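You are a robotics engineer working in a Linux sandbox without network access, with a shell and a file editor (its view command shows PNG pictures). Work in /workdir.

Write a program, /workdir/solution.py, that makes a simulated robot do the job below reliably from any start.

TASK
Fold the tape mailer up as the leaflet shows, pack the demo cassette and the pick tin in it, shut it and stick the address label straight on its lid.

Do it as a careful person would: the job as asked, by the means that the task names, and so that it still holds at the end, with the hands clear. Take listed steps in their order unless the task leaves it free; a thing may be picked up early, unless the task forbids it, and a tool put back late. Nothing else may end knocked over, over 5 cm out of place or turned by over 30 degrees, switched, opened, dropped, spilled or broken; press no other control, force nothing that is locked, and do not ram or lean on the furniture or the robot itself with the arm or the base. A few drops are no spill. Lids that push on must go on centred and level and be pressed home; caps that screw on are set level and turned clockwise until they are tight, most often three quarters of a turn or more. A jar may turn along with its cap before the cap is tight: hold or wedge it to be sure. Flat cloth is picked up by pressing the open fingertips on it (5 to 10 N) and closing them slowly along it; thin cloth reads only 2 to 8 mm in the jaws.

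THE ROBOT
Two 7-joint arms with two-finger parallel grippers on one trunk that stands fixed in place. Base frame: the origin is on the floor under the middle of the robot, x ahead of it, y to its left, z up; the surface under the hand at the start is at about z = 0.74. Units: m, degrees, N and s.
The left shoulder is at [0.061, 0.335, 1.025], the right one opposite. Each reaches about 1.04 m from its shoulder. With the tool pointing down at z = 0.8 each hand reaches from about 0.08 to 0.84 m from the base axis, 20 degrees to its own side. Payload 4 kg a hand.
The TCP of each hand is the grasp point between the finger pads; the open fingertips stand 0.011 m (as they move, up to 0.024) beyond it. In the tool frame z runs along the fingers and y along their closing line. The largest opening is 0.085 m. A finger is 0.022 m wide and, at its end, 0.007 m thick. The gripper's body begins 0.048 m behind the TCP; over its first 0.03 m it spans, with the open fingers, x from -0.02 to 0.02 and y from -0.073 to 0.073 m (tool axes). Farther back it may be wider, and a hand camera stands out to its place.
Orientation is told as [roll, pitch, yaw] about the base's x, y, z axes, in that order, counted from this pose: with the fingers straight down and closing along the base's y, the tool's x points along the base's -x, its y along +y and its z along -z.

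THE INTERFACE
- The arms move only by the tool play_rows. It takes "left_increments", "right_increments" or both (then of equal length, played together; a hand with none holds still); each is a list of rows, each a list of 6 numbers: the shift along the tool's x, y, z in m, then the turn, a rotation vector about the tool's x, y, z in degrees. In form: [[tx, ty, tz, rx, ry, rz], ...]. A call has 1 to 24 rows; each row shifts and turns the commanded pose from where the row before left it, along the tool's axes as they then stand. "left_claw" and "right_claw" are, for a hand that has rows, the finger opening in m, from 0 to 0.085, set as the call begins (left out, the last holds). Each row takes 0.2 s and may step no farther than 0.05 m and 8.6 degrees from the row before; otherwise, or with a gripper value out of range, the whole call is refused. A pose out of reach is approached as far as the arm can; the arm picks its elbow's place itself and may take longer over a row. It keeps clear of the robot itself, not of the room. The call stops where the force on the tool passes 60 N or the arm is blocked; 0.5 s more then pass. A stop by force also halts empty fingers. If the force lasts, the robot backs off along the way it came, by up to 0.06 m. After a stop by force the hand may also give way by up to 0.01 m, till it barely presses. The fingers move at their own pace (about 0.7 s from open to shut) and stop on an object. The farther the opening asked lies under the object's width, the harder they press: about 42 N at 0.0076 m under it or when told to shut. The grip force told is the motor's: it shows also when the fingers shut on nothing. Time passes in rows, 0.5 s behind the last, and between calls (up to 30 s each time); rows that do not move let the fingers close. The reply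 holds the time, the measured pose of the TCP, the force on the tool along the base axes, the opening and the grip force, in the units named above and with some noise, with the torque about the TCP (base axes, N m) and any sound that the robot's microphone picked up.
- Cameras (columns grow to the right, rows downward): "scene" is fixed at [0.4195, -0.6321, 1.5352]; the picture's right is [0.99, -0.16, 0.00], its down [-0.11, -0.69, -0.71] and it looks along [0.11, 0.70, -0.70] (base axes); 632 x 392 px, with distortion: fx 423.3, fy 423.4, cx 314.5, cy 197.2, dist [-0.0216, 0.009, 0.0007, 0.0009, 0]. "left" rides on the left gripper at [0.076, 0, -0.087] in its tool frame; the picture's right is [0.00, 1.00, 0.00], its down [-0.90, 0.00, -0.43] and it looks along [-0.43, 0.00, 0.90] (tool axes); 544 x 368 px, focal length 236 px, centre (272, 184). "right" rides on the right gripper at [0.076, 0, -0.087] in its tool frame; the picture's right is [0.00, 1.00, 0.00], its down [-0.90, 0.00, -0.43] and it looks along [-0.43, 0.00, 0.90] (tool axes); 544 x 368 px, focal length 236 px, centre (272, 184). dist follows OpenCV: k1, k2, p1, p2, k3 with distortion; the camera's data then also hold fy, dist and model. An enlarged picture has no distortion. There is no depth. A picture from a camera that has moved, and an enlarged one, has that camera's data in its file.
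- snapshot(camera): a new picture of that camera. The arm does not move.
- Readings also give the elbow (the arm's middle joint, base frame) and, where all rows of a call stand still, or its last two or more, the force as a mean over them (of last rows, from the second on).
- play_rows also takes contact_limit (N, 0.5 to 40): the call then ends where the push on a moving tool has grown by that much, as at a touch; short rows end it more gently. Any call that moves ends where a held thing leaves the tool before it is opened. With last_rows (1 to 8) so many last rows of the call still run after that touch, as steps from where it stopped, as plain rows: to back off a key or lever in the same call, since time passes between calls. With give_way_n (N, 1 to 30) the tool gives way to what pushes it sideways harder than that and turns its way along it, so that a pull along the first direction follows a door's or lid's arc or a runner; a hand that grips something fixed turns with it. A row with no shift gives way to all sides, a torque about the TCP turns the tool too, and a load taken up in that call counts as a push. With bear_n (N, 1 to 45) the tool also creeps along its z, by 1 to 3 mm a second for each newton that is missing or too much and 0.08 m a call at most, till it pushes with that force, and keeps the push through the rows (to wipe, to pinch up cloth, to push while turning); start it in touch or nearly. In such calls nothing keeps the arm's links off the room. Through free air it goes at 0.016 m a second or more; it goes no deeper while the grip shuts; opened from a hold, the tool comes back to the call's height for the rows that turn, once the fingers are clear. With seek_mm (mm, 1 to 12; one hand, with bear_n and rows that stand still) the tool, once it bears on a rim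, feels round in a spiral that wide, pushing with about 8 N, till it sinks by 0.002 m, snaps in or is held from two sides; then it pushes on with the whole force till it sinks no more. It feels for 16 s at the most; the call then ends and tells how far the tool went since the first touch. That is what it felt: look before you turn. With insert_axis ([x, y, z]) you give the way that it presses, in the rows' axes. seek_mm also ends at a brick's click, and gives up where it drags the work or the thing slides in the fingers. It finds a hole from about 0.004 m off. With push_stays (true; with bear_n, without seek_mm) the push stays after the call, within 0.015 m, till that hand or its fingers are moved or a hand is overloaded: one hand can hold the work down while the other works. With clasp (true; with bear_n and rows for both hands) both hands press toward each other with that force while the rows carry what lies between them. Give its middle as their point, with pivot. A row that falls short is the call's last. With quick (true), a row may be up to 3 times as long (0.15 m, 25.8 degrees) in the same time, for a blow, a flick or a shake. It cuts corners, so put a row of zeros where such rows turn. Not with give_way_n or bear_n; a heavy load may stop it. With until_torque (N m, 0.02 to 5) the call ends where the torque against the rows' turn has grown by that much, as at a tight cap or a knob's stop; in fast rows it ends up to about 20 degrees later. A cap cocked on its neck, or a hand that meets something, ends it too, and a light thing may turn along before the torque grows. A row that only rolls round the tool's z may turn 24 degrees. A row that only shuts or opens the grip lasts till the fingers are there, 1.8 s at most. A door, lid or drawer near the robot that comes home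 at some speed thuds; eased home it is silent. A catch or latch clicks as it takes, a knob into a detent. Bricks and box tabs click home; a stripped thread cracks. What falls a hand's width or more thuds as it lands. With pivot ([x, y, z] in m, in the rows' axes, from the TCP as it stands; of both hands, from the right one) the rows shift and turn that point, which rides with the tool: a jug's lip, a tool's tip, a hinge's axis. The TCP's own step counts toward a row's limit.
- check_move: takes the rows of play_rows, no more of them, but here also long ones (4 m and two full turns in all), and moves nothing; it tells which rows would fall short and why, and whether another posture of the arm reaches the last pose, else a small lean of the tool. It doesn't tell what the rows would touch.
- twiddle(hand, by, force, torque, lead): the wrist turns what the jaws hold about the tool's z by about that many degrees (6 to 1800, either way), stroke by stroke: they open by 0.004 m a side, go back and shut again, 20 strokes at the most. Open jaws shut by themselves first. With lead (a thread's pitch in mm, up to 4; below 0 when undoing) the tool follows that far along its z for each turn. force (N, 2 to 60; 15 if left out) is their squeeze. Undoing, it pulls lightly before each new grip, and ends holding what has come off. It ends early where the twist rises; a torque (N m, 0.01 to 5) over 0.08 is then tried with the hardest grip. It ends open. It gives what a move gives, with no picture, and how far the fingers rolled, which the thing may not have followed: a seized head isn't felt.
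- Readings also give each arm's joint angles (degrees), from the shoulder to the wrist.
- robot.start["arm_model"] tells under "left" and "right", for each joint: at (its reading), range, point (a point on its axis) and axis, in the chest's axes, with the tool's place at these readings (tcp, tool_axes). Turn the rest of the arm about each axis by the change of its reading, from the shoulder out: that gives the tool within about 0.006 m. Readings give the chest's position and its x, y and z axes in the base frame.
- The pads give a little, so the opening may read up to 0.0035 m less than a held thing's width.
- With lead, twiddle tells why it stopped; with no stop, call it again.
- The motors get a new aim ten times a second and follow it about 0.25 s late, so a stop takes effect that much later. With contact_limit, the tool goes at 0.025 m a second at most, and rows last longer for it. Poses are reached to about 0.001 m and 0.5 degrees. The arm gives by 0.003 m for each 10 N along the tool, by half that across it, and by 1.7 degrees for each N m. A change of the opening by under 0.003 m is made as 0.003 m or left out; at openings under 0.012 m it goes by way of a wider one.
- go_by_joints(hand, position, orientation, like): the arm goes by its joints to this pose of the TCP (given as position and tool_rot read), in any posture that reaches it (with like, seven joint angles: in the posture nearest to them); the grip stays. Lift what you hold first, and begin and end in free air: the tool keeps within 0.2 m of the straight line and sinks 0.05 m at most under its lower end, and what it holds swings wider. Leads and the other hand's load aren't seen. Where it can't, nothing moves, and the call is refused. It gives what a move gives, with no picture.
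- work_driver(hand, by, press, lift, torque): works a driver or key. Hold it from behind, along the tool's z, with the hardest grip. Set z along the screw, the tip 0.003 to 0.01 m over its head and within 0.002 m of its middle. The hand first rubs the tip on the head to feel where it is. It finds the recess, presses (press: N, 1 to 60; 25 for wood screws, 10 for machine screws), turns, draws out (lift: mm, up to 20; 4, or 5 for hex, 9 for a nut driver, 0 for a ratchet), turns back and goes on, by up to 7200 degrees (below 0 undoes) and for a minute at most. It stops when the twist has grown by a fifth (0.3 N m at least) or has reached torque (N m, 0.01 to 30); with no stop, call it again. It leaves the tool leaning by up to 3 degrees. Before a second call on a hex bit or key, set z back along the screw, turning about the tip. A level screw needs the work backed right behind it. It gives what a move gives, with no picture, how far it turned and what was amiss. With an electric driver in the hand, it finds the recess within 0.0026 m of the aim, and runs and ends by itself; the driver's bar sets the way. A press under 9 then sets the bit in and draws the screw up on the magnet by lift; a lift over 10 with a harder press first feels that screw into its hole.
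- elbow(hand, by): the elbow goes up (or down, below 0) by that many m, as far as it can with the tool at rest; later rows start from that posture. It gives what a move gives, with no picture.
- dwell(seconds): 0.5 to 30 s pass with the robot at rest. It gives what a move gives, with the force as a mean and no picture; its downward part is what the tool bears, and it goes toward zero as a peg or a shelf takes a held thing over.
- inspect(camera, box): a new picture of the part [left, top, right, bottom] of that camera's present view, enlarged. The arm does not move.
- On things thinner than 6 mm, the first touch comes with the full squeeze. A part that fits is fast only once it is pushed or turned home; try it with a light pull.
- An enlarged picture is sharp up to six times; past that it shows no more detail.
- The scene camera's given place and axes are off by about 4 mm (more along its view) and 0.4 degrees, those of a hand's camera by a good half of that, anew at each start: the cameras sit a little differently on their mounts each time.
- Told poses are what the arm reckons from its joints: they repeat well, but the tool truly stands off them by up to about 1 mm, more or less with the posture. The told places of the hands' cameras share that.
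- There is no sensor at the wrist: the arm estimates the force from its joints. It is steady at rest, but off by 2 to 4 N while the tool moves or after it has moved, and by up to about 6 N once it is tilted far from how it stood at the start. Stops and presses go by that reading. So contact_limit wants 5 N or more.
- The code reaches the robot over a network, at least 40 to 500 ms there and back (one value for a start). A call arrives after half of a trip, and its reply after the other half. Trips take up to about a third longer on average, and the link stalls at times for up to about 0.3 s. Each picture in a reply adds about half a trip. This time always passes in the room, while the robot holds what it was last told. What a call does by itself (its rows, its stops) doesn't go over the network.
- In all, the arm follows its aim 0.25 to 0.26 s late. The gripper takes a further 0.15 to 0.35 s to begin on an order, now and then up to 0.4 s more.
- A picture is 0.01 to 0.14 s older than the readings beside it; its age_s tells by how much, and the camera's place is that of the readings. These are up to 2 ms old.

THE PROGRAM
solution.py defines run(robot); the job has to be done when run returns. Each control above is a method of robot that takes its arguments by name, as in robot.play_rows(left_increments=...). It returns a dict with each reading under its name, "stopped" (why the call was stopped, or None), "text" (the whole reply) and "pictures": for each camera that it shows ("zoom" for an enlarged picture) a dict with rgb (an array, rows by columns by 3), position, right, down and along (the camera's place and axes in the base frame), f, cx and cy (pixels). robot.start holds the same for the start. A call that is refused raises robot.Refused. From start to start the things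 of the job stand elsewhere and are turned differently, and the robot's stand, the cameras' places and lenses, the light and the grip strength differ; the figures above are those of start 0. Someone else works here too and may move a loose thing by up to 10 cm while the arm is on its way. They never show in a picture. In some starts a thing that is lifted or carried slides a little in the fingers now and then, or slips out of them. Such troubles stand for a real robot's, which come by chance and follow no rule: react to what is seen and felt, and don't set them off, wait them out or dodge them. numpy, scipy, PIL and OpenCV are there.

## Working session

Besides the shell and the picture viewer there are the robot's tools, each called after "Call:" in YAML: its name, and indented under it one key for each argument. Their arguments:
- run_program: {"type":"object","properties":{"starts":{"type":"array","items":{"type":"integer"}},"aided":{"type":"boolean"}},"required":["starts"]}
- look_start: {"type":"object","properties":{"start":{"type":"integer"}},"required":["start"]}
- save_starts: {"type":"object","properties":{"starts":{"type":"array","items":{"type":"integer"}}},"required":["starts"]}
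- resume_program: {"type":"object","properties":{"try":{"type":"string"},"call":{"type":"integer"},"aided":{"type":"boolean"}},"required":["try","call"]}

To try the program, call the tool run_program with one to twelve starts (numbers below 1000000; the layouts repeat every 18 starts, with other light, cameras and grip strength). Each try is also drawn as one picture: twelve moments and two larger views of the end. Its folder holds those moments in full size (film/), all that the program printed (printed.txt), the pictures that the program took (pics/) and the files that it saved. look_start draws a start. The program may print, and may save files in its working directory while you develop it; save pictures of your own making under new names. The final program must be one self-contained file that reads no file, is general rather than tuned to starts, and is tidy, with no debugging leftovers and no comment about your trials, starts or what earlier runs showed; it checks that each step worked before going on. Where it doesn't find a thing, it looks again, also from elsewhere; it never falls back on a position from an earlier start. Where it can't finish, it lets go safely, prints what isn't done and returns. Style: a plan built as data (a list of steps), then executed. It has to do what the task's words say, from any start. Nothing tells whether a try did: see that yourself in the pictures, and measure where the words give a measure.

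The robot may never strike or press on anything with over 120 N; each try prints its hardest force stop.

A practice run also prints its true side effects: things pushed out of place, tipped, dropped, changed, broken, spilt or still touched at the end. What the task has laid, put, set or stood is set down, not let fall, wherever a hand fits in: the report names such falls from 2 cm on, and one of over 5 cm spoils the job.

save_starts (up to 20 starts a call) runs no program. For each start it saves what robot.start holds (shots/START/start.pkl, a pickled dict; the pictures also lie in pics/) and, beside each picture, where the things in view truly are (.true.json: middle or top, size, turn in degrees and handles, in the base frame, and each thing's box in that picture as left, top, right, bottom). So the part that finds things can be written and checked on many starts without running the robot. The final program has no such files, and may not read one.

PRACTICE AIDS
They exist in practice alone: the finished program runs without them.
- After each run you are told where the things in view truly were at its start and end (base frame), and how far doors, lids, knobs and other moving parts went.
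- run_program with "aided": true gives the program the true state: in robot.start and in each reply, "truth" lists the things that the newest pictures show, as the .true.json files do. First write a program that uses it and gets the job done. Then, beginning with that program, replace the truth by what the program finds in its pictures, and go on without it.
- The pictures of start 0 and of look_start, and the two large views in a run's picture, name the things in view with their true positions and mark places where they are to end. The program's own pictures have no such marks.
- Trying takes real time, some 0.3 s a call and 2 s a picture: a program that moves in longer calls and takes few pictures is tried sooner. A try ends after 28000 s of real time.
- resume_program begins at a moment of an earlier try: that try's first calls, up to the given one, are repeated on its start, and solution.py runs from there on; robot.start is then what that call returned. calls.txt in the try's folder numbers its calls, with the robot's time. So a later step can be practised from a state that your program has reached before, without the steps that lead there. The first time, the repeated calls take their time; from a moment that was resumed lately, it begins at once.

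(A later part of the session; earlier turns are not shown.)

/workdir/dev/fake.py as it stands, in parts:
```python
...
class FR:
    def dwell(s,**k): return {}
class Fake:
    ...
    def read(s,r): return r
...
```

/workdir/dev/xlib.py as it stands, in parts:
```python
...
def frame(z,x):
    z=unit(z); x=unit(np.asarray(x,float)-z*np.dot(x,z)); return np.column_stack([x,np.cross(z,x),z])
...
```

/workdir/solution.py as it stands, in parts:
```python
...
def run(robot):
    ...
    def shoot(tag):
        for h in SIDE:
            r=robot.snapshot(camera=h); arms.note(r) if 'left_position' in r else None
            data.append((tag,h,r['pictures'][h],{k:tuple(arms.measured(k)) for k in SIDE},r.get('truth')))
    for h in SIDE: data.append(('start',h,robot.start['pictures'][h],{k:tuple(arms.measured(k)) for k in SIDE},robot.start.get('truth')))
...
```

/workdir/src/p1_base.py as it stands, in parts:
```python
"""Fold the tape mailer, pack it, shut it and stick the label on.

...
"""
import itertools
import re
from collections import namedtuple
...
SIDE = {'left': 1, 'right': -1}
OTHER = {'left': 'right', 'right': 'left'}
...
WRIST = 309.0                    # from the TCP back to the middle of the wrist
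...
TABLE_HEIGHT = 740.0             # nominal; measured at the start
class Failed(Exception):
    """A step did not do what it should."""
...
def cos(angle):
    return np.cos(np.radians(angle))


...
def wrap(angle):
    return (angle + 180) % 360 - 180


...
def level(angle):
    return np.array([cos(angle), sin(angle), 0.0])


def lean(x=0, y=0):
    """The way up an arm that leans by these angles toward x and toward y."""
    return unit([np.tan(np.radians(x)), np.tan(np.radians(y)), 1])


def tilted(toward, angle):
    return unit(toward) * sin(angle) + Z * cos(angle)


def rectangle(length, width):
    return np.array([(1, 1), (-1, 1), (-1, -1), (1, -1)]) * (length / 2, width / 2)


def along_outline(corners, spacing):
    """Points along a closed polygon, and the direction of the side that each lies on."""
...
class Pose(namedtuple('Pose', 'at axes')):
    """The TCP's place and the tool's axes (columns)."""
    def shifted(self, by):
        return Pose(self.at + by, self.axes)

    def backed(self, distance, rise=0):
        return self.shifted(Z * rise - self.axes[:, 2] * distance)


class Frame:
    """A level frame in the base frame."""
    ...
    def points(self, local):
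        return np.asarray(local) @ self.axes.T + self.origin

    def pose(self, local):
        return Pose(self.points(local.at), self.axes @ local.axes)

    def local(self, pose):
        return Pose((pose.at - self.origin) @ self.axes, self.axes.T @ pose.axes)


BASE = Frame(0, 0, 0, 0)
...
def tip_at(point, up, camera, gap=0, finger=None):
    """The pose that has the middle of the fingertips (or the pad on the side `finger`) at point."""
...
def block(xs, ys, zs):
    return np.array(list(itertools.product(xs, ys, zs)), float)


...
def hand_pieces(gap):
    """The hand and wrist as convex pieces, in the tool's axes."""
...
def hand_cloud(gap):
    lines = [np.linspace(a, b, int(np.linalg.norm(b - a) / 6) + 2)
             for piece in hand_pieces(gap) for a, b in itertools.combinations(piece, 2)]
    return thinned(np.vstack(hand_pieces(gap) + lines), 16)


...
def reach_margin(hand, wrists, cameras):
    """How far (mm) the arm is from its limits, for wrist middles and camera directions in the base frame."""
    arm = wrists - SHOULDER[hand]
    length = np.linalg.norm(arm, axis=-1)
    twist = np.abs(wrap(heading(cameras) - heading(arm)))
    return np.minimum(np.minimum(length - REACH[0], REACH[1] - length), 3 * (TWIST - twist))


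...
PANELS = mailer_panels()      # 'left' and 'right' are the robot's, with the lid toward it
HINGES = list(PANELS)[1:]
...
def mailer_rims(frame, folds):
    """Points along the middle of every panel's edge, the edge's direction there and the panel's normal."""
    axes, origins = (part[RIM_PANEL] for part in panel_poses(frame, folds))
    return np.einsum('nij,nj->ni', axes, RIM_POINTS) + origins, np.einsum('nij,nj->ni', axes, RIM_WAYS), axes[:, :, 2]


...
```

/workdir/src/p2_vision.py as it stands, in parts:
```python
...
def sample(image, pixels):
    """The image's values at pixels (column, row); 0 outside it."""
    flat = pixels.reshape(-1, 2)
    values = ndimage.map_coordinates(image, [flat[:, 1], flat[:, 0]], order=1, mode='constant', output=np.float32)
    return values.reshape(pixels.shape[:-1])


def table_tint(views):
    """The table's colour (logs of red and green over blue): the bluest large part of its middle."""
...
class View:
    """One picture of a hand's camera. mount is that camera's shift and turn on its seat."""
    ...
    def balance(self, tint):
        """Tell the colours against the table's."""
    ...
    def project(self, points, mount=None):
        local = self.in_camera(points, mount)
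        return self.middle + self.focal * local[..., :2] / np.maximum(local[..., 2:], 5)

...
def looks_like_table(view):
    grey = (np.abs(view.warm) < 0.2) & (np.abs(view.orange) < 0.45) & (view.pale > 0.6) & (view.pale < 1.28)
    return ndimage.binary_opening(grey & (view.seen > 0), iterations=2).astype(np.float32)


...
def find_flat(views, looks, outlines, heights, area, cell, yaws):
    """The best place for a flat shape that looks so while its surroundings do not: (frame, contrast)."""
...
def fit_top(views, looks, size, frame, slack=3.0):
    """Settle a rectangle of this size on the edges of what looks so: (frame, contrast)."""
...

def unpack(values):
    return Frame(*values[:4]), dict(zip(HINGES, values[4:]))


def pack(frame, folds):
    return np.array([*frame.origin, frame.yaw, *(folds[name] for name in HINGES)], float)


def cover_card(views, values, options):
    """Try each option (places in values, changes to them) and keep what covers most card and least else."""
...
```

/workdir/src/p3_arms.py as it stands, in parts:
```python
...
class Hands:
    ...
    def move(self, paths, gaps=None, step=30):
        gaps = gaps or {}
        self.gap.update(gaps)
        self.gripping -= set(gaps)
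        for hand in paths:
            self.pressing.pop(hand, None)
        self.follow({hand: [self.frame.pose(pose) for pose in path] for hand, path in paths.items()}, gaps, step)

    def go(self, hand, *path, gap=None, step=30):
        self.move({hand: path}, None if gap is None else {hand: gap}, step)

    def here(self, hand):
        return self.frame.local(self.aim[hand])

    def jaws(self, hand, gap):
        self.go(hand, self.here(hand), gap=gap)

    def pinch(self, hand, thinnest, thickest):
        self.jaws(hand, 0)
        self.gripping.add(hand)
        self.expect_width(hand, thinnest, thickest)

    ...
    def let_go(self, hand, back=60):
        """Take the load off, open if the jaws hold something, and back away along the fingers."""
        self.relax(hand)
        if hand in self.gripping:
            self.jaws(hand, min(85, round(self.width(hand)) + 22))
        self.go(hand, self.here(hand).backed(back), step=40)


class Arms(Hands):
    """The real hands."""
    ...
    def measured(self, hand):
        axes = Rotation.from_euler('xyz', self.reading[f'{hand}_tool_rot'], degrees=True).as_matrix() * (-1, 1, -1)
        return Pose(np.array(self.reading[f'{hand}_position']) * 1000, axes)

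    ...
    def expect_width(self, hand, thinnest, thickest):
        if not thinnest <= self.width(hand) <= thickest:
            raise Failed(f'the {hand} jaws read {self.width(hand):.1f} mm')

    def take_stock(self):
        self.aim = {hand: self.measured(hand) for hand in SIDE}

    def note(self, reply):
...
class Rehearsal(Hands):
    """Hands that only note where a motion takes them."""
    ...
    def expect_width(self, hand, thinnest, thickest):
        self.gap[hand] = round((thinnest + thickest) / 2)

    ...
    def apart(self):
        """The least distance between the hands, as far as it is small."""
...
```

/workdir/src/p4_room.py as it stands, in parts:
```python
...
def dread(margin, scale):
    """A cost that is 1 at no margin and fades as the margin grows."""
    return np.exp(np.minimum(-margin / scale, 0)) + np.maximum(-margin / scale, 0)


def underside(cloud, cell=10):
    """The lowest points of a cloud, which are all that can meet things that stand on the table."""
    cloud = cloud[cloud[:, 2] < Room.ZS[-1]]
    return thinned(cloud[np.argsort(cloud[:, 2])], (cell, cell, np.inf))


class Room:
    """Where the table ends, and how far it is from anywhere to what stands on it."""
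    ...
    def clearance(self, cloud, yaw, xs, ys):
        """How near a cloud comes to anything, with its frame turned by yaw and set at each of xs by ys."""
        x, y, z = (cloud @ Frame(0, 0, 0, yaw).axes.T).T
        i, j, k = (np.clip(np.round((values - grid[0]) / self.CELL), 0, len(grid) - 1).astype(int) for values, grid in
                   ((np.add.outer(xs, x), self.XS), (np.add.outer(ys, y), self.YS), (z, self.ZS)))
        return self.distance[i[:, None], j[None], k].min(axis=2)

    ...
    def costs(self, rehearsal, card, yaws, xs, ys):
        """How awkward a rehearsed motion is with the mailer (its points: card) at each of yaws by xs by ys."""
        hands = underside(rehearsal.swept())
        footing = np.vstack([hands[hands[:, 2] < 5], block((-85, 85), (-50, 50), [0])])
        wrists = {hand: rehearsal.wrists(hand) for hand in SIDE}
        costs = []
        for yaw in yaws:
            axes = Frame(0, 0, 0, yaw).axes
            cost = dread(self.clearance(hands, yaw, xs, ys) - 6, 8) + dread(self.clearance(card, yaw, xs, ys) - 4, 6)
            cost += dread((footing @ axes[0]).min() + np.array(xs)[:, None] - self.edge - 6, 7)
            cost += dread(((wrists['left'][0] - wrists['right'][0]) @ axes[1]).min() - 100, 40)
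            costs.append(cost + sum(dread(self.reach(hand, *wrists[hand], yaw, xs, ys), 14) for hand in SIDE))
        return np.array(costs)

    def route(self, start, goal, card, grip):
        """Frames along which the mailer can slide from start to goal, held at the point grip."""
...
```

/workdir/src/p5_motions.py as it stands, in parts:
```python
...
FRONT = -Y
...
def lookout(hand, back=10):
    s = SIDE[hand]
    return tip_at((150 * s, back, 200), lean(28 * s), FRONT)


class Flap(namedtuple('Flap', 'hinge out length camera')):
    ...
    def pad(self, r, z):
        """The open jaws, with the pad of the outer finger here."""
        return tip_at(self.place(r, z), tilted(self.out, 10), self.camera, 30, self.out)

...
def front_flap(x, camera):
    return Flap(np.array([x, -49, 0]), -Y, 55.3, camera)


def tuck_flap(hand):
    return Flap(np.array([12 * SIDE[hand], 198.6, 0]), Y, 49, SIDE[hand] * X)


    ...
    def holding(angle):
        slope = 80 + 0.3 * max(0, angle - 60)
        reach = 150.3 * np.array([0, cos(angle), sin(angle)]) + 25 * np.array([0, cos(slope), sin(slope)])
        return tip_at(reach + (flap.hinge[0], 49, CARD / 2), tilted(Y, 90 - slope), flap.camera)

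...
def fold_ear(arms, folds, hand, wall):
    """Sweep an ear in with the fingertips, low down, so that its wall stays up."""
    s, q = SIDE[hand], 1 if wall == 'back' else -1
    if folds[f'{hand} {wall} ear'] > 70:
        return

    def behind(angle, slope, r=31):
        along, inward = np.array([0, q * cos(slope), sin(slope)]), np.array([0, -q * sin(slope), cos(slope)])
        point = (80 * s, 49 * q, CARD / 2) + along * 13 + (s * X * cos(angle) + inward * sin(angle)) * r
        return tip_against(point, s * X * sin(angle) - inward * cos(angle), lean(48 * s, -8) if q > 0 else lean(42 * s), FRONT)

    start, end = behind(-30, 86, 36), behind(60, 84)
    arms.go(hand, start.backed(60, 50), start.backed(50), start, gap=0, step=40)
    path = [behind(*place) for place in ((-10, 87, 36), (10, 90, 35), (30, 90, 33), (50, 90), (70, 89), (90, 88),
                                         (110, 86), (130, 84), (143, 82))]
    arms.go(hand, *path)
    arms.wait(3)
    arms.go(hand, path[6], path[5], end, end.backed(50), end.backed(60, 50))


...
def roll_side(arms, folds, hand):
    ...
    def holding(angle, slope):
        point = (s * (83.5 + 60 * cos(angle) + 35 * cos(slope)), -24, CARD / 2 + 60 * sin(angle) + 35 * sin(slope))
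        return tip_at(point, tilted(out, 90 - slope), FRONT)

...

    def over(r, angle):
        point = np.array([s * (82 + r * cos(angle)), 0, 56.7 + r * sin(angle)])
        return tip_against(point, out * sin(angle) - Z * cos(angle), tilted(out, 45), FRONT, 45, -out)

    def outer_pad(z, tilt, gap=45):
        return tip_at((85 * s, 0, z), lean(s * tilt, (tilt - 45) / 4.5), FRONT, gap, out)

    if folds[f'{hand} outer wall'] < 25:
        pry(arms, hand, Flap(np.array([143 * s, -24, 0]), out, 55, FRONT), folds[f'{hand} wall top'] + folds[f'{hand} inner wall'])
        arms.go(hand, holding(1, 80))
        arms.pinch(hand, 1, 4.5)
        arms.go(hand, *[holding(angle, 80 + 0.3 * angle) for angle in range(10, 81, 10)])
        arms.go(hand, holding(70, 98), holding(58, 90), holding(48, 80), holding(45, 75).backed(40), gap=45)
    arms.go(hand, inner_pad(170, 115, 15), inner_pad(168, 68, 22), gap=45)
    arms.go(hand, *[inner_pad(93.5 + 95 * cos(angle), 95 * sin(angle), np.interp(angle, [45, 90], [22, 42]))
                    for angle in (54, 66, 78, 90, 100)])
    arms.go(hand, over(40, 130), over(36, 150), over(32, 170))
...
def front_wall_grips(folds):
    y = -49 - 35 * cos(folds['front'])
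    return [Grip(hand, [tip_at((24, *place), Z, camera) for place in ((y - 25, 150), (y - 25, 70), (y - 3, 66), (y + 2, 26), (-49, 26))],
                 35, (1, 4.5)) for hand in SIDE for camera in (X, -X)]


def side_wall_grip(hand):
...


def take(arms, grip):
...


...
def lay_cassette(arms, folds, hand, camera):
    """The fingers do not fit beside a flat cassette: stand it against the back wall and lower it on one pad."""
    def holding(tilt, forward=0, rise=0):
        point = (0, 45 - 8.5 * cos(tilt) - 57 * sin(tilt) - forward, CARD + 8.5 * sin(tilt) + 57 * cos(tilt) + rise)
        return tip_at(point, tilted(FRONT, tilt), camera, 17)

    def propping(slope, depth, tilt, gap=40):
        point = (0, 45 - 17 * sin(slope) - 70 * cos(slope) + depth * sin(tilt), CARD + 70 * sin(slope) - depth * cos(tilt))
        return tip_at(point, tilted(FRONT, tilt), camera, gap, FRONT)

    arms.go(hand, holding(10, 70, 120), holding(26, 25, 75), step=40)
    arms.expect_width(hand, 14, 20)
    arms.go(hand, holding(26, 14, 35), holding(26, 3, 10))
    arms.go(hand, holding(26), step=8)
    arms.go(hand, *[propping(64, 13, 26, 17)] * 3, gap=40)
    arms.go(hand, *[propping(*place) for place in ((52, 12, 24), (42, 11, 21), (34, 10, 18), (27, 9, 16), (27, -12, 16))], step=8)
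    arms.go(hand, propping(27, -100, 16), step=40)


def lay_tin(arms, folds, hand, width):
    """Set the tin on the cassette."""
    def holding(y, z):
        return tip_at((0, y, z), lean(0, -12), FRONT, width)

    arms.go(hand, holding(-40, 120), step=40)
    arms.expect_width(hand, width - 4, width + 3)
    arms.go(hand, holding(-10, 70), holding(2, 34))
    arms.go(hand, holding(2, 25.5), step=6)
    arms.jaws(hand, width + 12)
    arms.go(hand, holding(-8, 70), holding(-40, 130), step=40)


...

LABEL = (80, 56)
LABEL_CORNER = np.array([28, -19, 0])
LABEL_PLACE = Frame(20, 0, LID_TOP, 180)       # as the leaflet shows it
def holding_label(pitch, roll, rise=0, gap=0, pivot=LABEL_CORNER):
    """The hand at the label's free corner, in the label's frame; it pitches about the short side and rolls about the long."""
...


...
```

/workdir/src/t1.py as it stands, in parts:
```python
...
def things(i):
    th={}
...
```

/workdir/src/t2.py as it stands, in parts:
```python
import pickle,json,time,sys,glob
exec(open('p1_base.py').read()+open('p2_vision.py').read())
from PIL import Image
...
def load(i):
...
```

```bash
cd /workdir/src; python3 - <<'E'
s=open('p5_motions.py').read()
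s=s.replace("point = (0, 45 - 8.5 * cos(tilt)","point = (0, 46 - 8.5 * cos(tilt)")
s=s.replace('''    def propping(slope, depth, tilt, gap=40):
        point = (0, 45 - 17''','''    def propping(slope, depth, tilt):
        point = (0, 43.5 - 17''').replace("return tip_at(point, tilted(FRONT, tilt), camera, gap, FRONT)\n\n    arms.go(hand, holding(10, 70, 120), holding(26, 25, 75), step=40)","return tip_at(point, tilted(FRONT, tilt), camera, 40, FRONT)\n\n    above = holding(10, 85, 120)\n    arms.go(hand, above.shifted(SIDE[hand] * X * 170), above, holding(26, 25, 75), step=35)")
s=s.replace("    arms.go(hand, *[propping(64, 13, 26, 17)] * 3, gap=40)\n","    arms.jaws(hand, 40)\n")
s=s.replace("    arms.go(hand, holding(-40, 120), step=40)\n","    arms.go(hand, holding(-50, 150).shifted(SIDE[hand] * X * 170), holding(-40, 110), step=35)\n")
open('p5_motions.py','w').write(s)
s=open('p3_arms.py').read()
s=s.replace('''        self.go(hand, self.here(hand).backed(back), step=40)''','''        self.go(hand, self.here(hand).backed(back), self.here(hand).backed(back, 30), step=40)''')
open('p3_arms.py','w').write(s)
s=open('p4_room.py').read()
s=s.replace('''            cost = dread(self.clearance(hands, yaw, xs, ys) - 6, 8) + dread(self.clearance(card, yaw, xs, ys) - 4, 6)
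''','''            around = self.clearance(card, yaw, xs, ys)
            cost = dread(self.clearance(hands, yaw, xs, ys) - 6, 8) + dread(around - 4, 6) + 0.5 * dread(around, 70)
''')
open('p4_room.py','w').write(s)
s=open('p2_vision.py').read()
s=s.replace('''def unpack(''','''Thing = namedtuple('Thing', 'name looks size height')
TIN = Thing('pick tin', looks_orange, (58, 40), 18)
CASSETTE = Thing('cassette', looks_pale, (97, 17), 70)       # it is known by the white part of its spine
LABEL = Thing('address label', looks_pale, (80, 56), 76)     # on its feeder
BOARD = 11


def find_thing(views, thing, table, near, span):
    """The frame of a thing's top, on the table or on the wooden board: (frame, contrast)."""
    area = [(middle - span, middle + span) for middle in near[:2]]
    heights = table + thing.height + np.array([0] if thing is LABEL else [0, BOARD])
    top = find_flat(views, thing.looks, [rectangle(*thing.size)], heights, area, 3, range(0, 180, 6))[0]
    if thing is not LABEL:
        ring = np.pad(along_outline(rectangle(*np.add(thing.size, 22)), 4)[0], ((0, 0), (0, 1)), constant_values=-thing.height)
        wooden = sum(sample(view.seen * (view.warm > 0.5), view.project(top.points(ring))).sum() for view in views)
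        bare = sum(sample(looks_like_table(view), view.project(top.points(ring))).sum() for view in views)
        top.origin[2] = heights[int(wooden > bare)]
    return fit_top(views, thing.looks, thing.size, top, 3 if thing is LABEL else 0.3)


def unpack(''')
open('p2_vision.py','w').write(s)
s=open('p5_motions.py').read()
s=s.replace("LABEL = (80, 56)\n","")
open('p5_motions.py','w').write(s)
E
cat > p6_job.py <<'E'
# ------------------------------------------------------------------------------------------ job

LOCAL = Frame(0, 0, 0, 0)


def places(*hinges):
    return [4 + HINGES.index(hinge) for hinge in hinges]


class Job:
    """What is known of the table and the mailer, and the ways to find out more."""

    def __init__(self, robot):
        self.robot, self.arms = robot, Arms(robot)
        self.mounts = {hand: np.zeros(6) for hand in SIDE}
        self.folds = dict.fromkeys(HINGES, 0.0)
        self.tints, self.things, self.views = {}, {}, []
        self.mailer = self.room = None

    def view(self, hand):
        pieces = [piece @ pose.axes.T + pose.at for name, pose in zip(SIDE, map(self.arms.measured, SIDE))
                  for piece in hand_pieces(round(self.arms.width(name)))]
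        view = View(hand, self.robot.snapshot(camera=hand)['pictures'][hand], self.mounts[hand], pieces)
        return view.balance(self.tints[hand]) if self.tints else view

    def views_from(self, poses, frame=BASE):
        """Take the hands to these poses in free air, and take a picture with each."""
        self.arms.frame = frame
        self.arms.move({hand: [pose, pose] for hand, pose in poses.items()}, dict.fromkeys(poses, 0), 45)
        self.arms.take_stock(poses)
        self.arms.frame = self.mailer
        return [self.view(hand) for hand in poses]

    def views_of_mailer(self, back):
        yaw = self.mailer.yaw if self.faces_robot() else 90
        return self.views_from({hand: lookout(hand, back) for hand in SIDE}, Frame(*self.mailer.origin, yaw))

    def faces_robot(self):
        return abs(wrap(self.mailer.yaw - 90)) < 45

    def believe(self, values):
        self.mailer, self.folds = unpack(values)
        self.arms.frame = self.mailer

    def spread(self, shift, changed=()):
        return np.array([shift, shift, 0.01, shift / 2] + [10 if hinge in changed else 3 if self.folds[hinge] > 10 else 1.5
                                                           for hinge in HINGES])

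    def look(self, hoped=None):
        """Find the mailer and its folds again; hoped tells the folds that may have changed."""
        hoped, self.views = hoped or {}, []
        for back in (10, 90, -60):
            self.views += self.views_of_mailer(back)
            if hoped and len(self.views) < 4:
                continue
            folding = [(places(hinge), np.arange(-10, 121, 8) - angle) for hinge, angle in hoped.items()]
            moving = [([0], np.arange(-112, 113, 8)), ([1], np.arange(-112, 113, 8)), ([3], np.arange(-32, 33, 4))]
            for options in (folding, 3 * moving + folding):
                start = cover_card(self.views, pack(self.mailer, {**self.folds, **hoped}), options)
                values, _, agreeing = fit_mailer(self.views, start, self.spread(10, hoped))
                if agreeing > 0.6:
                    return self.believe(values)
        raise Failed('the mailer was not made out')

    def glance(self):
        """See how a holding hand has shifted the mailer, without moving."""
        before = pack(self.mailer, self.folds)
        values, _, agreeing = fit_mailer([self.view(hand) for hand in SIDE], before, self.spread(3))
        if agreeing < 0.4 or np.linalg.norm(values[:2] - before[:2]) > 8:
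            raise Failed('the mailer is not where it was')
        self.believe(values)

    def locate(self, thing, hand):
        """Look down on a thing where it was last seen, and from higher up if it is not there."""
        x, y, _ = self.things[thing].origin
        for height, span in ((195, 125), (300, 250)):
            views = []
            for aside in (-40, 40):
                views += self.views_from({hand: tip_at((x - 50, y + aside, self.room.table + height), lean(-20), X)})
            top, contrast = find_thing(views, thing, self.room.table, (x, y), span)
            if contrast > 0.4:
                self.things[thing] = top
                return top
        raise Failed(f'the {thing.name} was not found')

    def withdraw(self, all_hands=False):
        """Let go, the holding hand last."""
        arms = self.arms
        for hand in sorted(SIDE, key=lambda hand: hand in arms.pressing):
            if hand in arms.pressing or hand in arms.gripping or (all_hands and arms.aim[hand].at[2] < TABLE_HEIGHT + 215):
                arms.let_go(hand)

    def card(self):
        return underside(mailer_rims(LOCAL, self.folds)[0], 12)

    def rehearse(self, motions, start=None):
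        rehearsal = Rehearsal(LOCAL, start or {hand: lookout(hand) for hand in SIDE})
        for motion in motions:
            if motion is not GLANCE:
                motion(rehearsal, self.folds)
        return rehearsal

    def play(self, motions):
        self.arms.frame = self.mailer
        for motion in motions:
            if motion is GLANCE:
                self.glance()
            else:
                motion(self.arms, self.folds)

    def cost(self, rehearsal):
        (x, y, _), yaw = self.mailer.origin, self.mailer.yaw
        return self.room.costs(rehearsal, self.card(), [yaw], [x], [y]).item()

    def easiest(self, ways):
        """Of several lists of motions, the one that keeps farthest from every limit where the mailer lies."""
        if len(ways) == 1:
            return ways[0]
        start = {hand: self.mailer.local(pose) for hand, pose in self.arms.aim.items()}
        rehearsals = [self.rehearse(way, start) for way in ways]
        costs = np.array([self.cost(rehearsal) for rehearsal in rehearsals])
        tried = set()
        while (best := int(np.argmin(costs))) not in tried:
            tried.add(best)
            costs[best] += dread(rehearsals[best].apart() - 8, 8)
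        return ways[best]

    def make_room(self, motions):
        """Slide the mailer to a better spot for these motions, if there is one."""
        rehearsal = self.rehearse(motions)
        yaws, xs, ys = np.arange(50, 131, 8), np.arange(400, 760, 12), np.arange(-240, 300, 12)
        costs = self.room.costs(rehearsal, self.card(), yaws, xs, ys) + ((yaws - 90) / 80)[:, None, None] ** 2
        costs += np.hypot(xs[:, None] - self.mailer.origin[0], ys - self.mailer.origin[1]) / 2000
        k, i, j = np.unravel_index(np.argmin(costs), costs.shape)
        if not self.faces_robot() or self.cost(rehearsal) > costs[k, i, j] + 0.15:
            self.slide(Frame(xs[i], ys[j], self.room.table, yaws[k]))

    def slide(self, goal):
        """Draw the mailer over the table by a wall, with a new grip where the arm's reach ends."""
        arms = self.arms
        for _ in range(4):
            grips = [side_wall_grip(hand) for hand in SIDE if self.folds[f'{hand} outer wall'] > 75] or front_wall_grips(self.folds)
            held = grips[0].way_in[-1]
            cloud = underside(np.vstack([self.card(), hand_cloud(0) @ held.axes.T + held.at]), 14)
            path = self.room.route(self.mailer, goal, cloud, held.at)

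            def in_reach(grip):
                poses = [frame.pose(grip.way_in[-1]) for frame in path]
                margins = np.minimum.accumulate([reach_margin(grip.hand, pose.backed(WRIST, 20).at, pose.axes[:, 0]) for pose in poses])
                return np.sum(margins > 0), margins[-1]

            grip = max(grips, key=in_reach)
            path, idle = path[:max(in_reach(grip)[0], 2)], OTHER[grip.hand]
            aside = SIDE[idle] * (max(SIDE[idle] * frame.origin[1] for frame in path) + 300)
            arms.frame = BASE
            arms.go(idle, tip_at((430, aside, self.room.table + 240), Z, X), step=45)
            arms.frame = self.mailer
            take(arms, grip)
            arms.frame = BASE
            arms.go(grip.hand, *[frame.pose(grip.way_in[-1].shifted(Z * 0.6)) for frame in path[1:]], step=22)
            self.believe(pack(path[-1], self.folds))
            arms.go(grip.hand, *[grip.way_in[-1]] * 3, *grip.way_in[-2::-1], gap=grip.gap, step=40)
            self.look()
            if np.linalg.norm(self.mailer.origin - goal.origin) < 12 and abs(wrap(self.mailer.yaw - goal.yaw)) < 8:
                return
        raise Failed('the mailer could not be slid into place')


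# ---------------------------------------------------------------------------------------- steps
# A step has a name, an attempt at it, and a check that looks whether it is done.

GLANCE = 'look where the held mailer is'


class Survey:
    name = 'find the things on the table'

    def attempt(self, job):
        joints = {hand: job.arms.reading[f'{hand}_joint angles'][6] for hand in SIDE}
        wound = {hand: -SIDE[hand] * np.sign(joint) * (abs(joint) > 90) for hand, joint in joints.items()}
        views = []
        for x, y, azimuth, leaning in ((400, 230, 172, 0), (430, 200, 90, 0), (440, 170, 0, 0), (600, 330, 0, -25)):
            views += job.views_from({hand: tip_at((x, y * s, TABLE_HEIGHT + 320), lean(leaning), level(wound[hand] * azimuth))
                                     for hand, s in SIDE.items()})
        job.tints = {hand: table_tint([view for view in views if view.hand == hand]) for hand in SIDE}
        views = [view.balance(job.tints[view.hand]) for view in views]
        job.mailer = find_flat(views, looks_like_card, [panel.outline for panel in PANELS.values()], [TABLE_HEIGHT],
                               ((330, 820), (-350, 400)), 5, range(0, 360, 4))[0]
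        views += job.views_of_mailer(10)
        values, _, agreeing = fit_mailer(views, pack(job.mailer, job.folds), np.array([20, 20, 3, 10] + [0.3] * len(HINGES)), job.mounts)
        if agreeing < 0.6:
            raise Failed('the flat mailer was not found')
        job.believe(values)
        table = job.mailer.origin[2]
        tin = find_thing(views, TIN, table, (600, 0), 520)[0]
        cassette = find_thing(views, CASSETTE, table, tin.origin, 170)[0]
        label = facing_feeder(views, find_thing(views, LABEL, table, (500, -300), 280)[0])
        job.things = {TIN: tin, CASSETTE: cassette, LABEL: label}
        job.room = Room(views, job.mailer, [(tin, TIN.size), (cassette, (121, 17)), (label, LABEL.size),
                                            (Frame(*label.points(Y * 55), label.yaw), (120, 118))])

    def done(self, job):
        return job.room is not None


def facing_feeder(views, label):
    """The label's frame, turned so that the dark feeder lies toward its y."""
    patch = block((-30, 0, 30), (45, 65, 85), [0])

    def shade(frame):
        return np.median(np.concatenate([sample(view.pale, pixels)[sample(view.seen, pixels) > 0.9] for view in views
                                         for pixels in [view.project(frame.points(patch))]] + [[1]]))

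    return min((Frame(*label.origin, label.yaw + half) for half in (0, 180)), key=shade)


class Fold:
    """ways: lists of motions, of which the easiest is played. result: for each hinge, the angle hoped
    for and the least that will do. later: motions of the next steps that the same spot must suit."""

    def __init__(self, name, ways, result, later=(), slide=True):
        self.name, self.ways, self.result, self.later, self.slide = name, ways, result, list(later), slide

    def attempt(self, job):
        if self.slide:
            job.make_room(self.ways[0] + self.later)
        job.play(job.easiest(self.ways))

    def done(self, job):
        job.look({hinge: hoped for hinge, (hoped, _) in self.result.items()})
        return all(job.folds[hinge] >= least for hinge, (_, least) in self.result.items())


def shows(job, looks, size, frame):
    """The share of a level patch that looks so in the newest pictures."""
    patch = frame.points(block(*(np.linspace(-half, half, 9) for half in np.divide(size, 2)), [0]))
    return (sum(sample((looks(view) > 0) * view.seen, view.project(patch)).sum() for view in job.views)
            / max(sum(sample(view.seen, view.project(patch)).sum() for view in job.views), 1))


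class Pack:
    """Take a thing from above and lay it in the tray."""

    hand = 'left'

    def attempt(self, job):
        arms = job.arms
        job.make_room(self.ways(40)[0])
        for _ in range(3):
            top = job.locate(self.thing, self.hand)
            grasp, width = max(self.grasps(top), key=lambda option: min(
                80, reach_margin(self.hand, option[0].backed(WRIST, 100).at, option[0].axes[:, 0])) - option[1] / 2)
            arms.frame = BASE
            high = grasp.shifted(Z * (job.room.table + 205 - grasp.at[2]))
            arms.go(self.hand, high, *[grasp.shifted(Z * 45)] * 2, gap=min(85, width + 33), step=40)
            now, contrast = fit_top([job.view(self.hand)], self.thing.looks, self.thing.size, top, 0.3)
            if contrast > 0.25 and np.linalg.norm(now.origin - top.origin) < 7:
                break
            arms.go(self.hand, high)
        else:
            raise Failed(f'the {self.thing.name} does not stay in its place')
        arms.go(self.hand, grasp, step=20)
        arms.pinch(self.hand, width - 4, width + 3)
        arms.go(self.hand, grasp.shifted(Z * 8), grasp.shifted(Z * 20), high)
        arms.expect_width(self.hand, width - 4, width + 3)
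        job.play(job.easiest(self.ways(width)))

    def done(self, job):
        job.look()
        return self.is_inside(job)


class PackCassette(Pack):
    name, thing = 'pack the cassette', CASSETTE

    def grasps(self, top):
        return [(top.pose(tip_at(-13 * Z, Z, camera, 17)), 17) for camera in (X, -X)]

    def ways(self, width):
        return [[partial(lay_cassette, hand=self.hand, camera=camera)] for camera in (-X, X)]

    def is_inside(self, job):
        return shows(job, lambda view: -view.card, (70, 40), Frame(*job.mailer.points((0, 8, 20)), job.mailer.yaw)) > 0.4


class PackTin(Pack):
    name, thing = 'pack the pick tin', TIN

    def grasps(self, top):
        return [(top.pose(tip_at(-12 * Z, tilted(level(azimuth), 12), level(azimuth), width)), width)
                for azimuth, width in ((0, 40), (90, 58), (180, 40), (270, 58))]

    def ways(self, width):
        return [[partial(lay_tin, hand=self.hand, width=width)]]

    def is_inside(self, job):
        return shows(job, looks_orange, (40, 40), Frame(*job.mailer.points((0, 2, 38)), job.mailer.yaw)) > 0.3


class StickLabel:
    name, hand = 'stick the label on', 'right'
    motions = [partial(lay_label, hand='right'), partial(press_label, hand='left')]

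    def attempt(self, job):
        arms, hand = job.arms, self.hand
        label = job.locate(LABEL, hand)
        arms.frame = min((Frame(*label.origin, label.yaw + half) for half in (0, 180)), key=lambda frame: frame.axes[1, 0])
        corner = holding_label(4, 10, gap=20)
        arms.go(hand, tip_at((60, -80, 60), tilted((1, -0.5, 0), 60), np.array([0.3, 1, 1])),
                holding_label(12, 10, 40, 20).backed(30), corner.backed(30), gap=20, step=40)
        arms.go(hand, corner, step=10)
        arms.pinch(hand, 0, 2)
        arms.go(hand, holding_label(4, 18, 8), holding_label(4, 22, 20), holding_label(4, 15, 40), step=4)
        arms.go(hand, holding_label(15, 0, 70), step=25)
        job.play(self.motions)

    def done(self, job):
        job.look()
        place = Frame(*job.mailer.points(LABEL_PLACE.origin), job.mailer.yaw)
        label, contrast = fit_top(job.views, LABEL.looks, LABEL.size, place, 1)
        return contrast > 0.4 and abs(wrap(label.yaw - place.yaw)) < 5


# ----------------------------------------------------------------------------------------- plan

def front_wall_ways():
    """The blank lies at any angle, so either hand may pry and the other may lean any way behind it."""
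    ways = []
    for hand, x, camera, azimuth, turned in itertools.product(SIDE, (24, -24), (X, -X), range(20, 161, 28), (90, -90)):
        flap = front_flap(x, camera)
        ways.append([partial(hold_down, hand=OTHER[hand], spot=(x, 32), up=tilted(level(azimuth), 38), camera=level(azimuth + turned)),
                     partial(hover, hand=hand, flap=flap), GLANCE, partial(fold_front_wall, hand=hand, flap=flap)])
    return ways


def back_wall_ways(hand='right'):
    s = SIDE[hand]
    return [[partial(hold_down, hand=OTHER[hand], spot=(-24 * s, 168), up=lean(-40 * s, -12)),
             partial(hover, hand=hand, flap=tuck_flap(hand)), GLANCE,
             partial(lift_back_wall, hand=hand), partial(crease_back_wall, hand=hand)]]


def side_steps(hand, hold, after_ears=()):
    ears = [hold, GLANCE] + [partial(fold_ear, hand=hand, wall=wall) for wall in ('front', 'back')] + list(after_ears)
    roll = [hold, GLANCE, partial(roll_side, hand=hand), partial(click_side, hand=hand)]
    return [Fold(f'turn the {hand} ears in', [ears], {f'{hand} {wall} ear': (81, 60) for wall in ('front', 'back')}, later=roll),
            Fold(f'roll the {hand} side over its ears', [roll],
                 {f'{hand} outer wall': (90, 82), f'{hand} wall top': (89, 0), f'{hand} inner wall': (91, 0)})]


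def wing_step(hand):
    motions = [partial(hold_side_wall, hand=OTHER[hand]), GLANCE, partial(fold_wing, hand=hand)]
    return Fold(f'turn the {hand} wing in', [motions], {f'{hand} wing': (86, 75)})


HOLD_CORNER = [partial(hold_corner, hand='left'), GLANCE]
CLOSE = HOLD_CORNER + [partial(close_lid, hand='right')]

PLAN = [
    Survey(),
    Fold('stand the front wall up', front_wall_ways(), {'front': (86, 78)}, slide=False),
    Fold('stand the back wall up', back_wall_ways(), {'back': (84, 78), 'tuck': (25, -20)}),
    *side_steps('left', partial(hold_down, hand='right', spot=(-20, -8), up=lean(-38, -10)), [partial(square_walls, hand='left')]),
    *side_steps('right', partial(hold_side_wall, hand='left')),
    PackCassette(),
    PackTin(),
    wing_step('left'),
    wing_step('right'),
    Fold('bend the tuck flap', [HOLD_CORNER + [partial(fold_tuck, hand='right')]], {'tuck': (66, 55)}, later=CLOSE + StickLabel.motions),
    Fold('shut the lid', [CLOSE], {'lid': (90, 85), 'tuck': (88, 0)}, later=StickLabel.motions),
    StickLabel(),
]
ATTEMPTS = 3


def carry_out(job, step):
    for _ in range(ATTEMPTS):
        try:
            step.attempt(job)
            job.withdraw()
        except Failed as trouble:
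            print(f'{step.name}: {trouble}')
            job.withdraw(all_hands=True)
        if step.done(job):
            return
    raise Failed(f'it did not work in {ATTEMPTS} attempts')


def run(robot):
    job = Job(robot)
    for k, step in enumerate(PLAN):
        try:
            carry_out(job, step)
        except (Failed, robot.Refused) as trouble:
            with contextlib.suppress(Failed, robot.Refused):
                job.withdraw(all_hands=True)
            print(f'Gave up ({trouble}). Not done:', '; '.join(left.name for left in PLAN[k:]))
            return
    print('The mailer is folded, packed, shut and labelled.')
E
python3 - <<'E'
s=open('p1_base.py').read()
s=s.replace("import itertools\n","import contextlib\nimport itertools\n")
open('p1_base.py','w').write(s)
s=open('p3_arms.py').read()
s=s.replace('''    def take_stock(self):
        self.aim = {hand: self.measured(hand) for hand in SIDE}
''','''    def take_stock(self, hands=SIDE):
        self.aim.update({hand: self.measured(hand) for hand in hands})
''')
open('p3_arms.py','w').write(s)
E
cat > mk.sh <<'E'
#!/bin/bash
# mk.sh [final | "PYTHON SETTINGS"]
cd /workdir/src
cat p1_base.py p2_vision.py p3_arms.py p4_room.py p5_motions.py p6_job.py > all.py
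if [ "$1" = final ]; then cp all.py ../solution.py; else (cat all.py; echo; echo "RESUME=None; UPTO=99; EXTRA=None"; echo "$1"; cat dbg.py) > ../solution.py; fi
python3 -m pyflakes all.py 2>/dev/null
python3 -c "exec(open('/workdir/solution.py').read().replace('open(\'log.txt\'','open(\'/tmp/log.txt\''))"
E
chmod +x mk.sh
cat > dbg.py <<'E'

# ---- practice-only logging
import pickle, time, traceback, sys
np.set_printoptions(precision=1,suppress=True,linewidth=200)
_log=open('log.txt','w'); _T0=time.time(); _S={'calls':0,'truth':{},'fresh':{},'pics':[],'n':0}
_print=print
def log(*a): _log.write(' '.join(str(x) for x in a)+'\n'); _log.flush()
def print(*a): _print(*a); log('PRINT',*a)
def _short(h): return h.replace('left ','L').replace('right ','R').replace(' wall','').replace('wall ','').replace(' ear','E')
def _true_folds():
    out={}
    for n,t in _S['fresh'].items():
        if 'now' in t:
            n=n[12:]; n=n.replace('right ','@').replace('left ','right ').replace('@','left ').replace('lid wing','wing')
            out[{'front wall':'front','back wall':'back','tuck flap':'tuck'}.get(n,n)]=t['now']
    return out
class _Robot:
    def __init__(s,r): s.r=r; s.Refused=r.Refused; s.start=r.start
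    def __getattr__(s,name):
        f=getattr(s.r,name)
        def call(**k):
            rep=f(**k); _S['calls']+=1
            if rep.get('pictures'):
                for t in rep.get('truth') or []: _S['truth'][t['name']]=t; _S['fresh'][t['name']]=t
            for l in rep['text'].split('\n'):
                if l.startswith(('stopped','heard')) or 'out of reach' in l: log('   TEXT',_S['calls'],l[:170])
            return rep
        return call
_View_init=View.__init__
def _vi(s,hand,picture,mount,hidden_by): _View_init(s,hand,picture,mount,hidden_by); s.raw=(hand,picture,mount.copy(),hidden_by)
View.__init__=_vi
_fit=fit_mailer
def fit_mailer(views,values,spread,mounts=None):
    r=_fit(views,values,spread,mounts); _S['fit']=(views,values,spread,r); return r
def _report(job,tag,before,arg):
    views,start,spread,(v,d,q)=_S['fit']; fr,folds=unpack(v); m=_S['fresh'].get('tape mailer'); tf=_true_folds(); _S['n']+=1
    err='' if m is None else 'err %s %.1f'%((fr.origin[:2]-np.array(m['centre'][:2])*1000)@fr.axes[:2,:2],wrap(fr.yaw-m['yaw']))
    log('  %s#%d c%d q%.2f'%(tag,_S['n'],_S['calls'],q),'(%.0f %.0f %.0f)'%(*fr.origin[:2],wrap(fr.yaw)),err,' '.join('%s=%.0f/%s'%(_short(h),folds[h],'%.0f'%tf[h] if h in tf else '?') for h in HINGES if (arg and h in arg) or (h in tf and abs(tf[h]-folds[h])>2.5) or (tag=='look' and h in('front','back') and folds[h]>5)))
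    pickle.dump(dict(tag=tag,raw=[w.raw for w in views],tints=job.tints,before=before,hoped=arg,start=start,spread=spread,values=v,truth=dict(_S['fresh']),tf=tf),open('look%03d.pkl'%_S['n'],'wb')); _S['fresh']={}
def _wrap_look(name):
    f=getattr(Job,name)
    def g(job,*a):
        before=pack(job.mailer,job.folds); _S['fresh']={}
        try: return f(job,*a)
        finally:
            if 'fit' in _S: _report(job,name,before,a[0] if a else None)
    setattr(Job,name,g)
_wrap_look('look'); _wrap_look('glance')
_slide=Job.slide
def _sl(job,goal): log('  slide to',goal.origin,goal.yaw); return _slide(job,goal)
Job.slide=_sl
_play=Job.play
def _pl(job,motions):
    log('  play c%d cost %.2f'%(_S['calls'],job.cost(job.rehearse(motions,{h:job.mailer.local(p) for h,p in job.arms.aim.items()})))); return _play(job,motions)
Job.play=_pl
_give=Arms.give
def _gv(s,h): g=_give(s,h); log('   give',h,g,np.array(s.reading[h+'_force'])@s.frame.axes); return g
Arms.give=_gv
_ew=Arms.expect_width
def _ew2(s,h,a,b): log('   width',h,'%.1f'%s.width(h)); return _ew(s,h,a,b)
Arms.expect_width=_ew2
_find=find_thing
def find_thing(views,thing,table,near,span):
    top,c=_find(views,thing,table,near,span); t=_S['truth'].get({'cassette':'demo cassette'}.get(thing.name,thing.name)); _S['n']+=1
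    log('  find#%d'%_S['n'],thing.name,'%.2f'%c,top.origin,'%.0f'%top.yaw,'' if t is None else 'err %s %.1f'%((top.origin-np.r_[t['centre'][:2],t['foot_top_z'][1]]*1000)@top.axes,wrap(2*(top.yaw-t['yaw']))/2))
    if len(views)<5: pickle.dump(dict(raw=[w.raw for w in views],thing=thing.name,table=table,near=near,span=span,truth=t,tints=_S['job'].tints),open('find%03d.pkl'%_S['n'],'wb'))
    return top,c
_carry=carry_out
def carry_out(job,step):
    k=_PLAN.index(step); _S['job']=job
    if k==0 and RESUME is None: _S['fit']=None; del _S['fit']
    if k>UPTO: raise Failed('practice stop')
    if RESUME is not None and not _S.get('resumed'):
        _S['resumed']=1; st=pickle.load(open('/workdir/runs/%s/state%02d.pkl'%RESUME,'rb')); _S['calls']=st['calls']; _S['n']=st['n']
        for h in SIDE: job.mounts[h][:]=st['mounts'][h]
        job.tints=st['tints']; job.believe(st['values']); job.things={t:Frame(*v) for t,v in zip((TIN,CASSETTE,LABEL),st['things'])}
        job.room=Room.__new__(Room); job.room.__dict__.update(pickle.load(open(st['room'],'rb'))); _S['room']=st['room']
        job.arms.aim={h:Pose(*p) for h,p in st['aim'].items()}
    if job.room is not None:
        import os
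        if 'room' not in _S: _S['room']='room.pkl'; pickle.dump({**job.room.__dict__,'distance':job.room.distance.astype(np.float16)},open('room.pkl','wb'))
        pickle.dump(dict(calls=_S['calls'],n=_S['n'],mounts=job.mounts,tints=job.tints,values=pack(job.mailer,job.folds),things=[(*job.things[t].origin,job.things[t].yaw) for t in(TIN,CASSETTE,LABEL)],room=_S['room'],aim={h:tuple(p) for h,p in job.arms.aim.items()}),open('state%02d.pkl'%k,'wb'))
    log('STEP',k,step.name,'call',_S['calls'],'t=%.0f/%.0f'%(job.arms.reading['time_s'],time.time()-_T0))
    _carry(job,step)
    if k==0: _report(job,'survey',None,None); log('  edge',job.room.edge,'table %.1f'%job.room.table)
_run=run; _PLAN=list(PLAN)
def run(robot):
    global PLAN
    r=_Robot(robot)
    if RESUME is not None:
        PLAN=_PLAN[RESUME[1]:]
        if 'left_position' not in r.start: r.start=robot.dwell(seconds=.5)
    try: _run(r)
    except Exception: log(traceback.format_exc()); raise
    log('END call',_S['calls'],'real %.0f'%(time.time()-_T0))
E
sed -i "s#pickle.load(open(st\['room'\],'rb'))); _S\['room'\]=st\['room'\]#pickle.load(open(_S.setdefault('room',st['room'] if st['room'][0]=='/' else '/workdir/runs/%s/room.pkl'%RESUME[0]),'rb')))#" dbg.py
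./mk.sh "UPTO=0"
cat > ../dev/L <<'E'
#!/bin/bash
# logs of the newest run_program call
n=$(ls -td /workdir/runs/*|head -1|xargs basename|cut -d_ -f1)
for d in $(ls -dv /workdir/runs/${1:-$n}_*); do echo "== $(basename $d)"; cut -c1-230 $d/log.txt; done
E
chmod +x ../dev/L
```

```text
(no output)
```

```bash
cd /workdir; ls; ls src dev; wc -l src/*.py; cat src/mk.sh
```

```text
dev
geo.py
pics
runs
shots
solution.py
src
start0
dev:
L
blank_ortho.npy
c1.py
c2.py
c3.py
c4.py
c5.py
col.py
e1.py
e10.py
e11.py
e12.py
e13.py
e14.py
e15.py
e16.py
e17.py
e18.py
e19.py
e2.py
e20.py
e21.py
e22.py
e23.py
e24.py
e25.py
e26.py
e27.py
e28.py
e29.py
e3.py
e30.py
e31.py
e32.py
e33.py
e34.py
e35.py
e36.py
e37.py
e38.py
e39.py
e4.py
e40.py
e41.py
e42.py
e43.py
e44.py
e45.py
e46.py
e47.py
e48.py
e5.py
e6.py
e7.py
e8.py
e9.py
fake.py
feas.py
hd.py
last.sh
last2.sh
mk.sh
mont.py
ortho.py
st.py
st2.py
st3.py
st4.py
xlib.py

src:
all.py
dbg.py
e_survey.py
mk.sh
p1_base.py
p2_vision.py
p3_arms.py
p4_room.py
p5_motions.py
p6_job.py
t1.py
t2.py
t3.py
  1564 src/all.py
    95 src/dbg.py
    16 src/e_survey.py
   259 src/p1_base.py
   245 src/p2_vision.py
   172 src/p3_arms.py
   113 src/p4_room.py
   376 src/p5_motions.py
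   399 src/p6_job.py
    21 src/t1.py
    24 src/t2.py
    10 src/t3.py
  3294 total
#!/bin/bash
# mk.sh [final | "PYTHON SETTINGS"]
cd /workdir/src
cat p1_base.py p2_vision.py p3_arms.py p4_room.py p5_motions.py p6_job.py > all.py
if [ "$1" = final ]; then cp all.py ../solution.py; else (cat all.py; echo; echo "RESUME=None; UPTO=99; EXTRA=None"; echo "$1"; cat dbg.py) > ../solution.py; fi
python3 -m pyflakes all.py 2>/dev/null
python3 -c "exec(open('/workdir/solution.py').read().replace('open(\'log.txt\'','open(\'/tmp/log.txt\''))"
```

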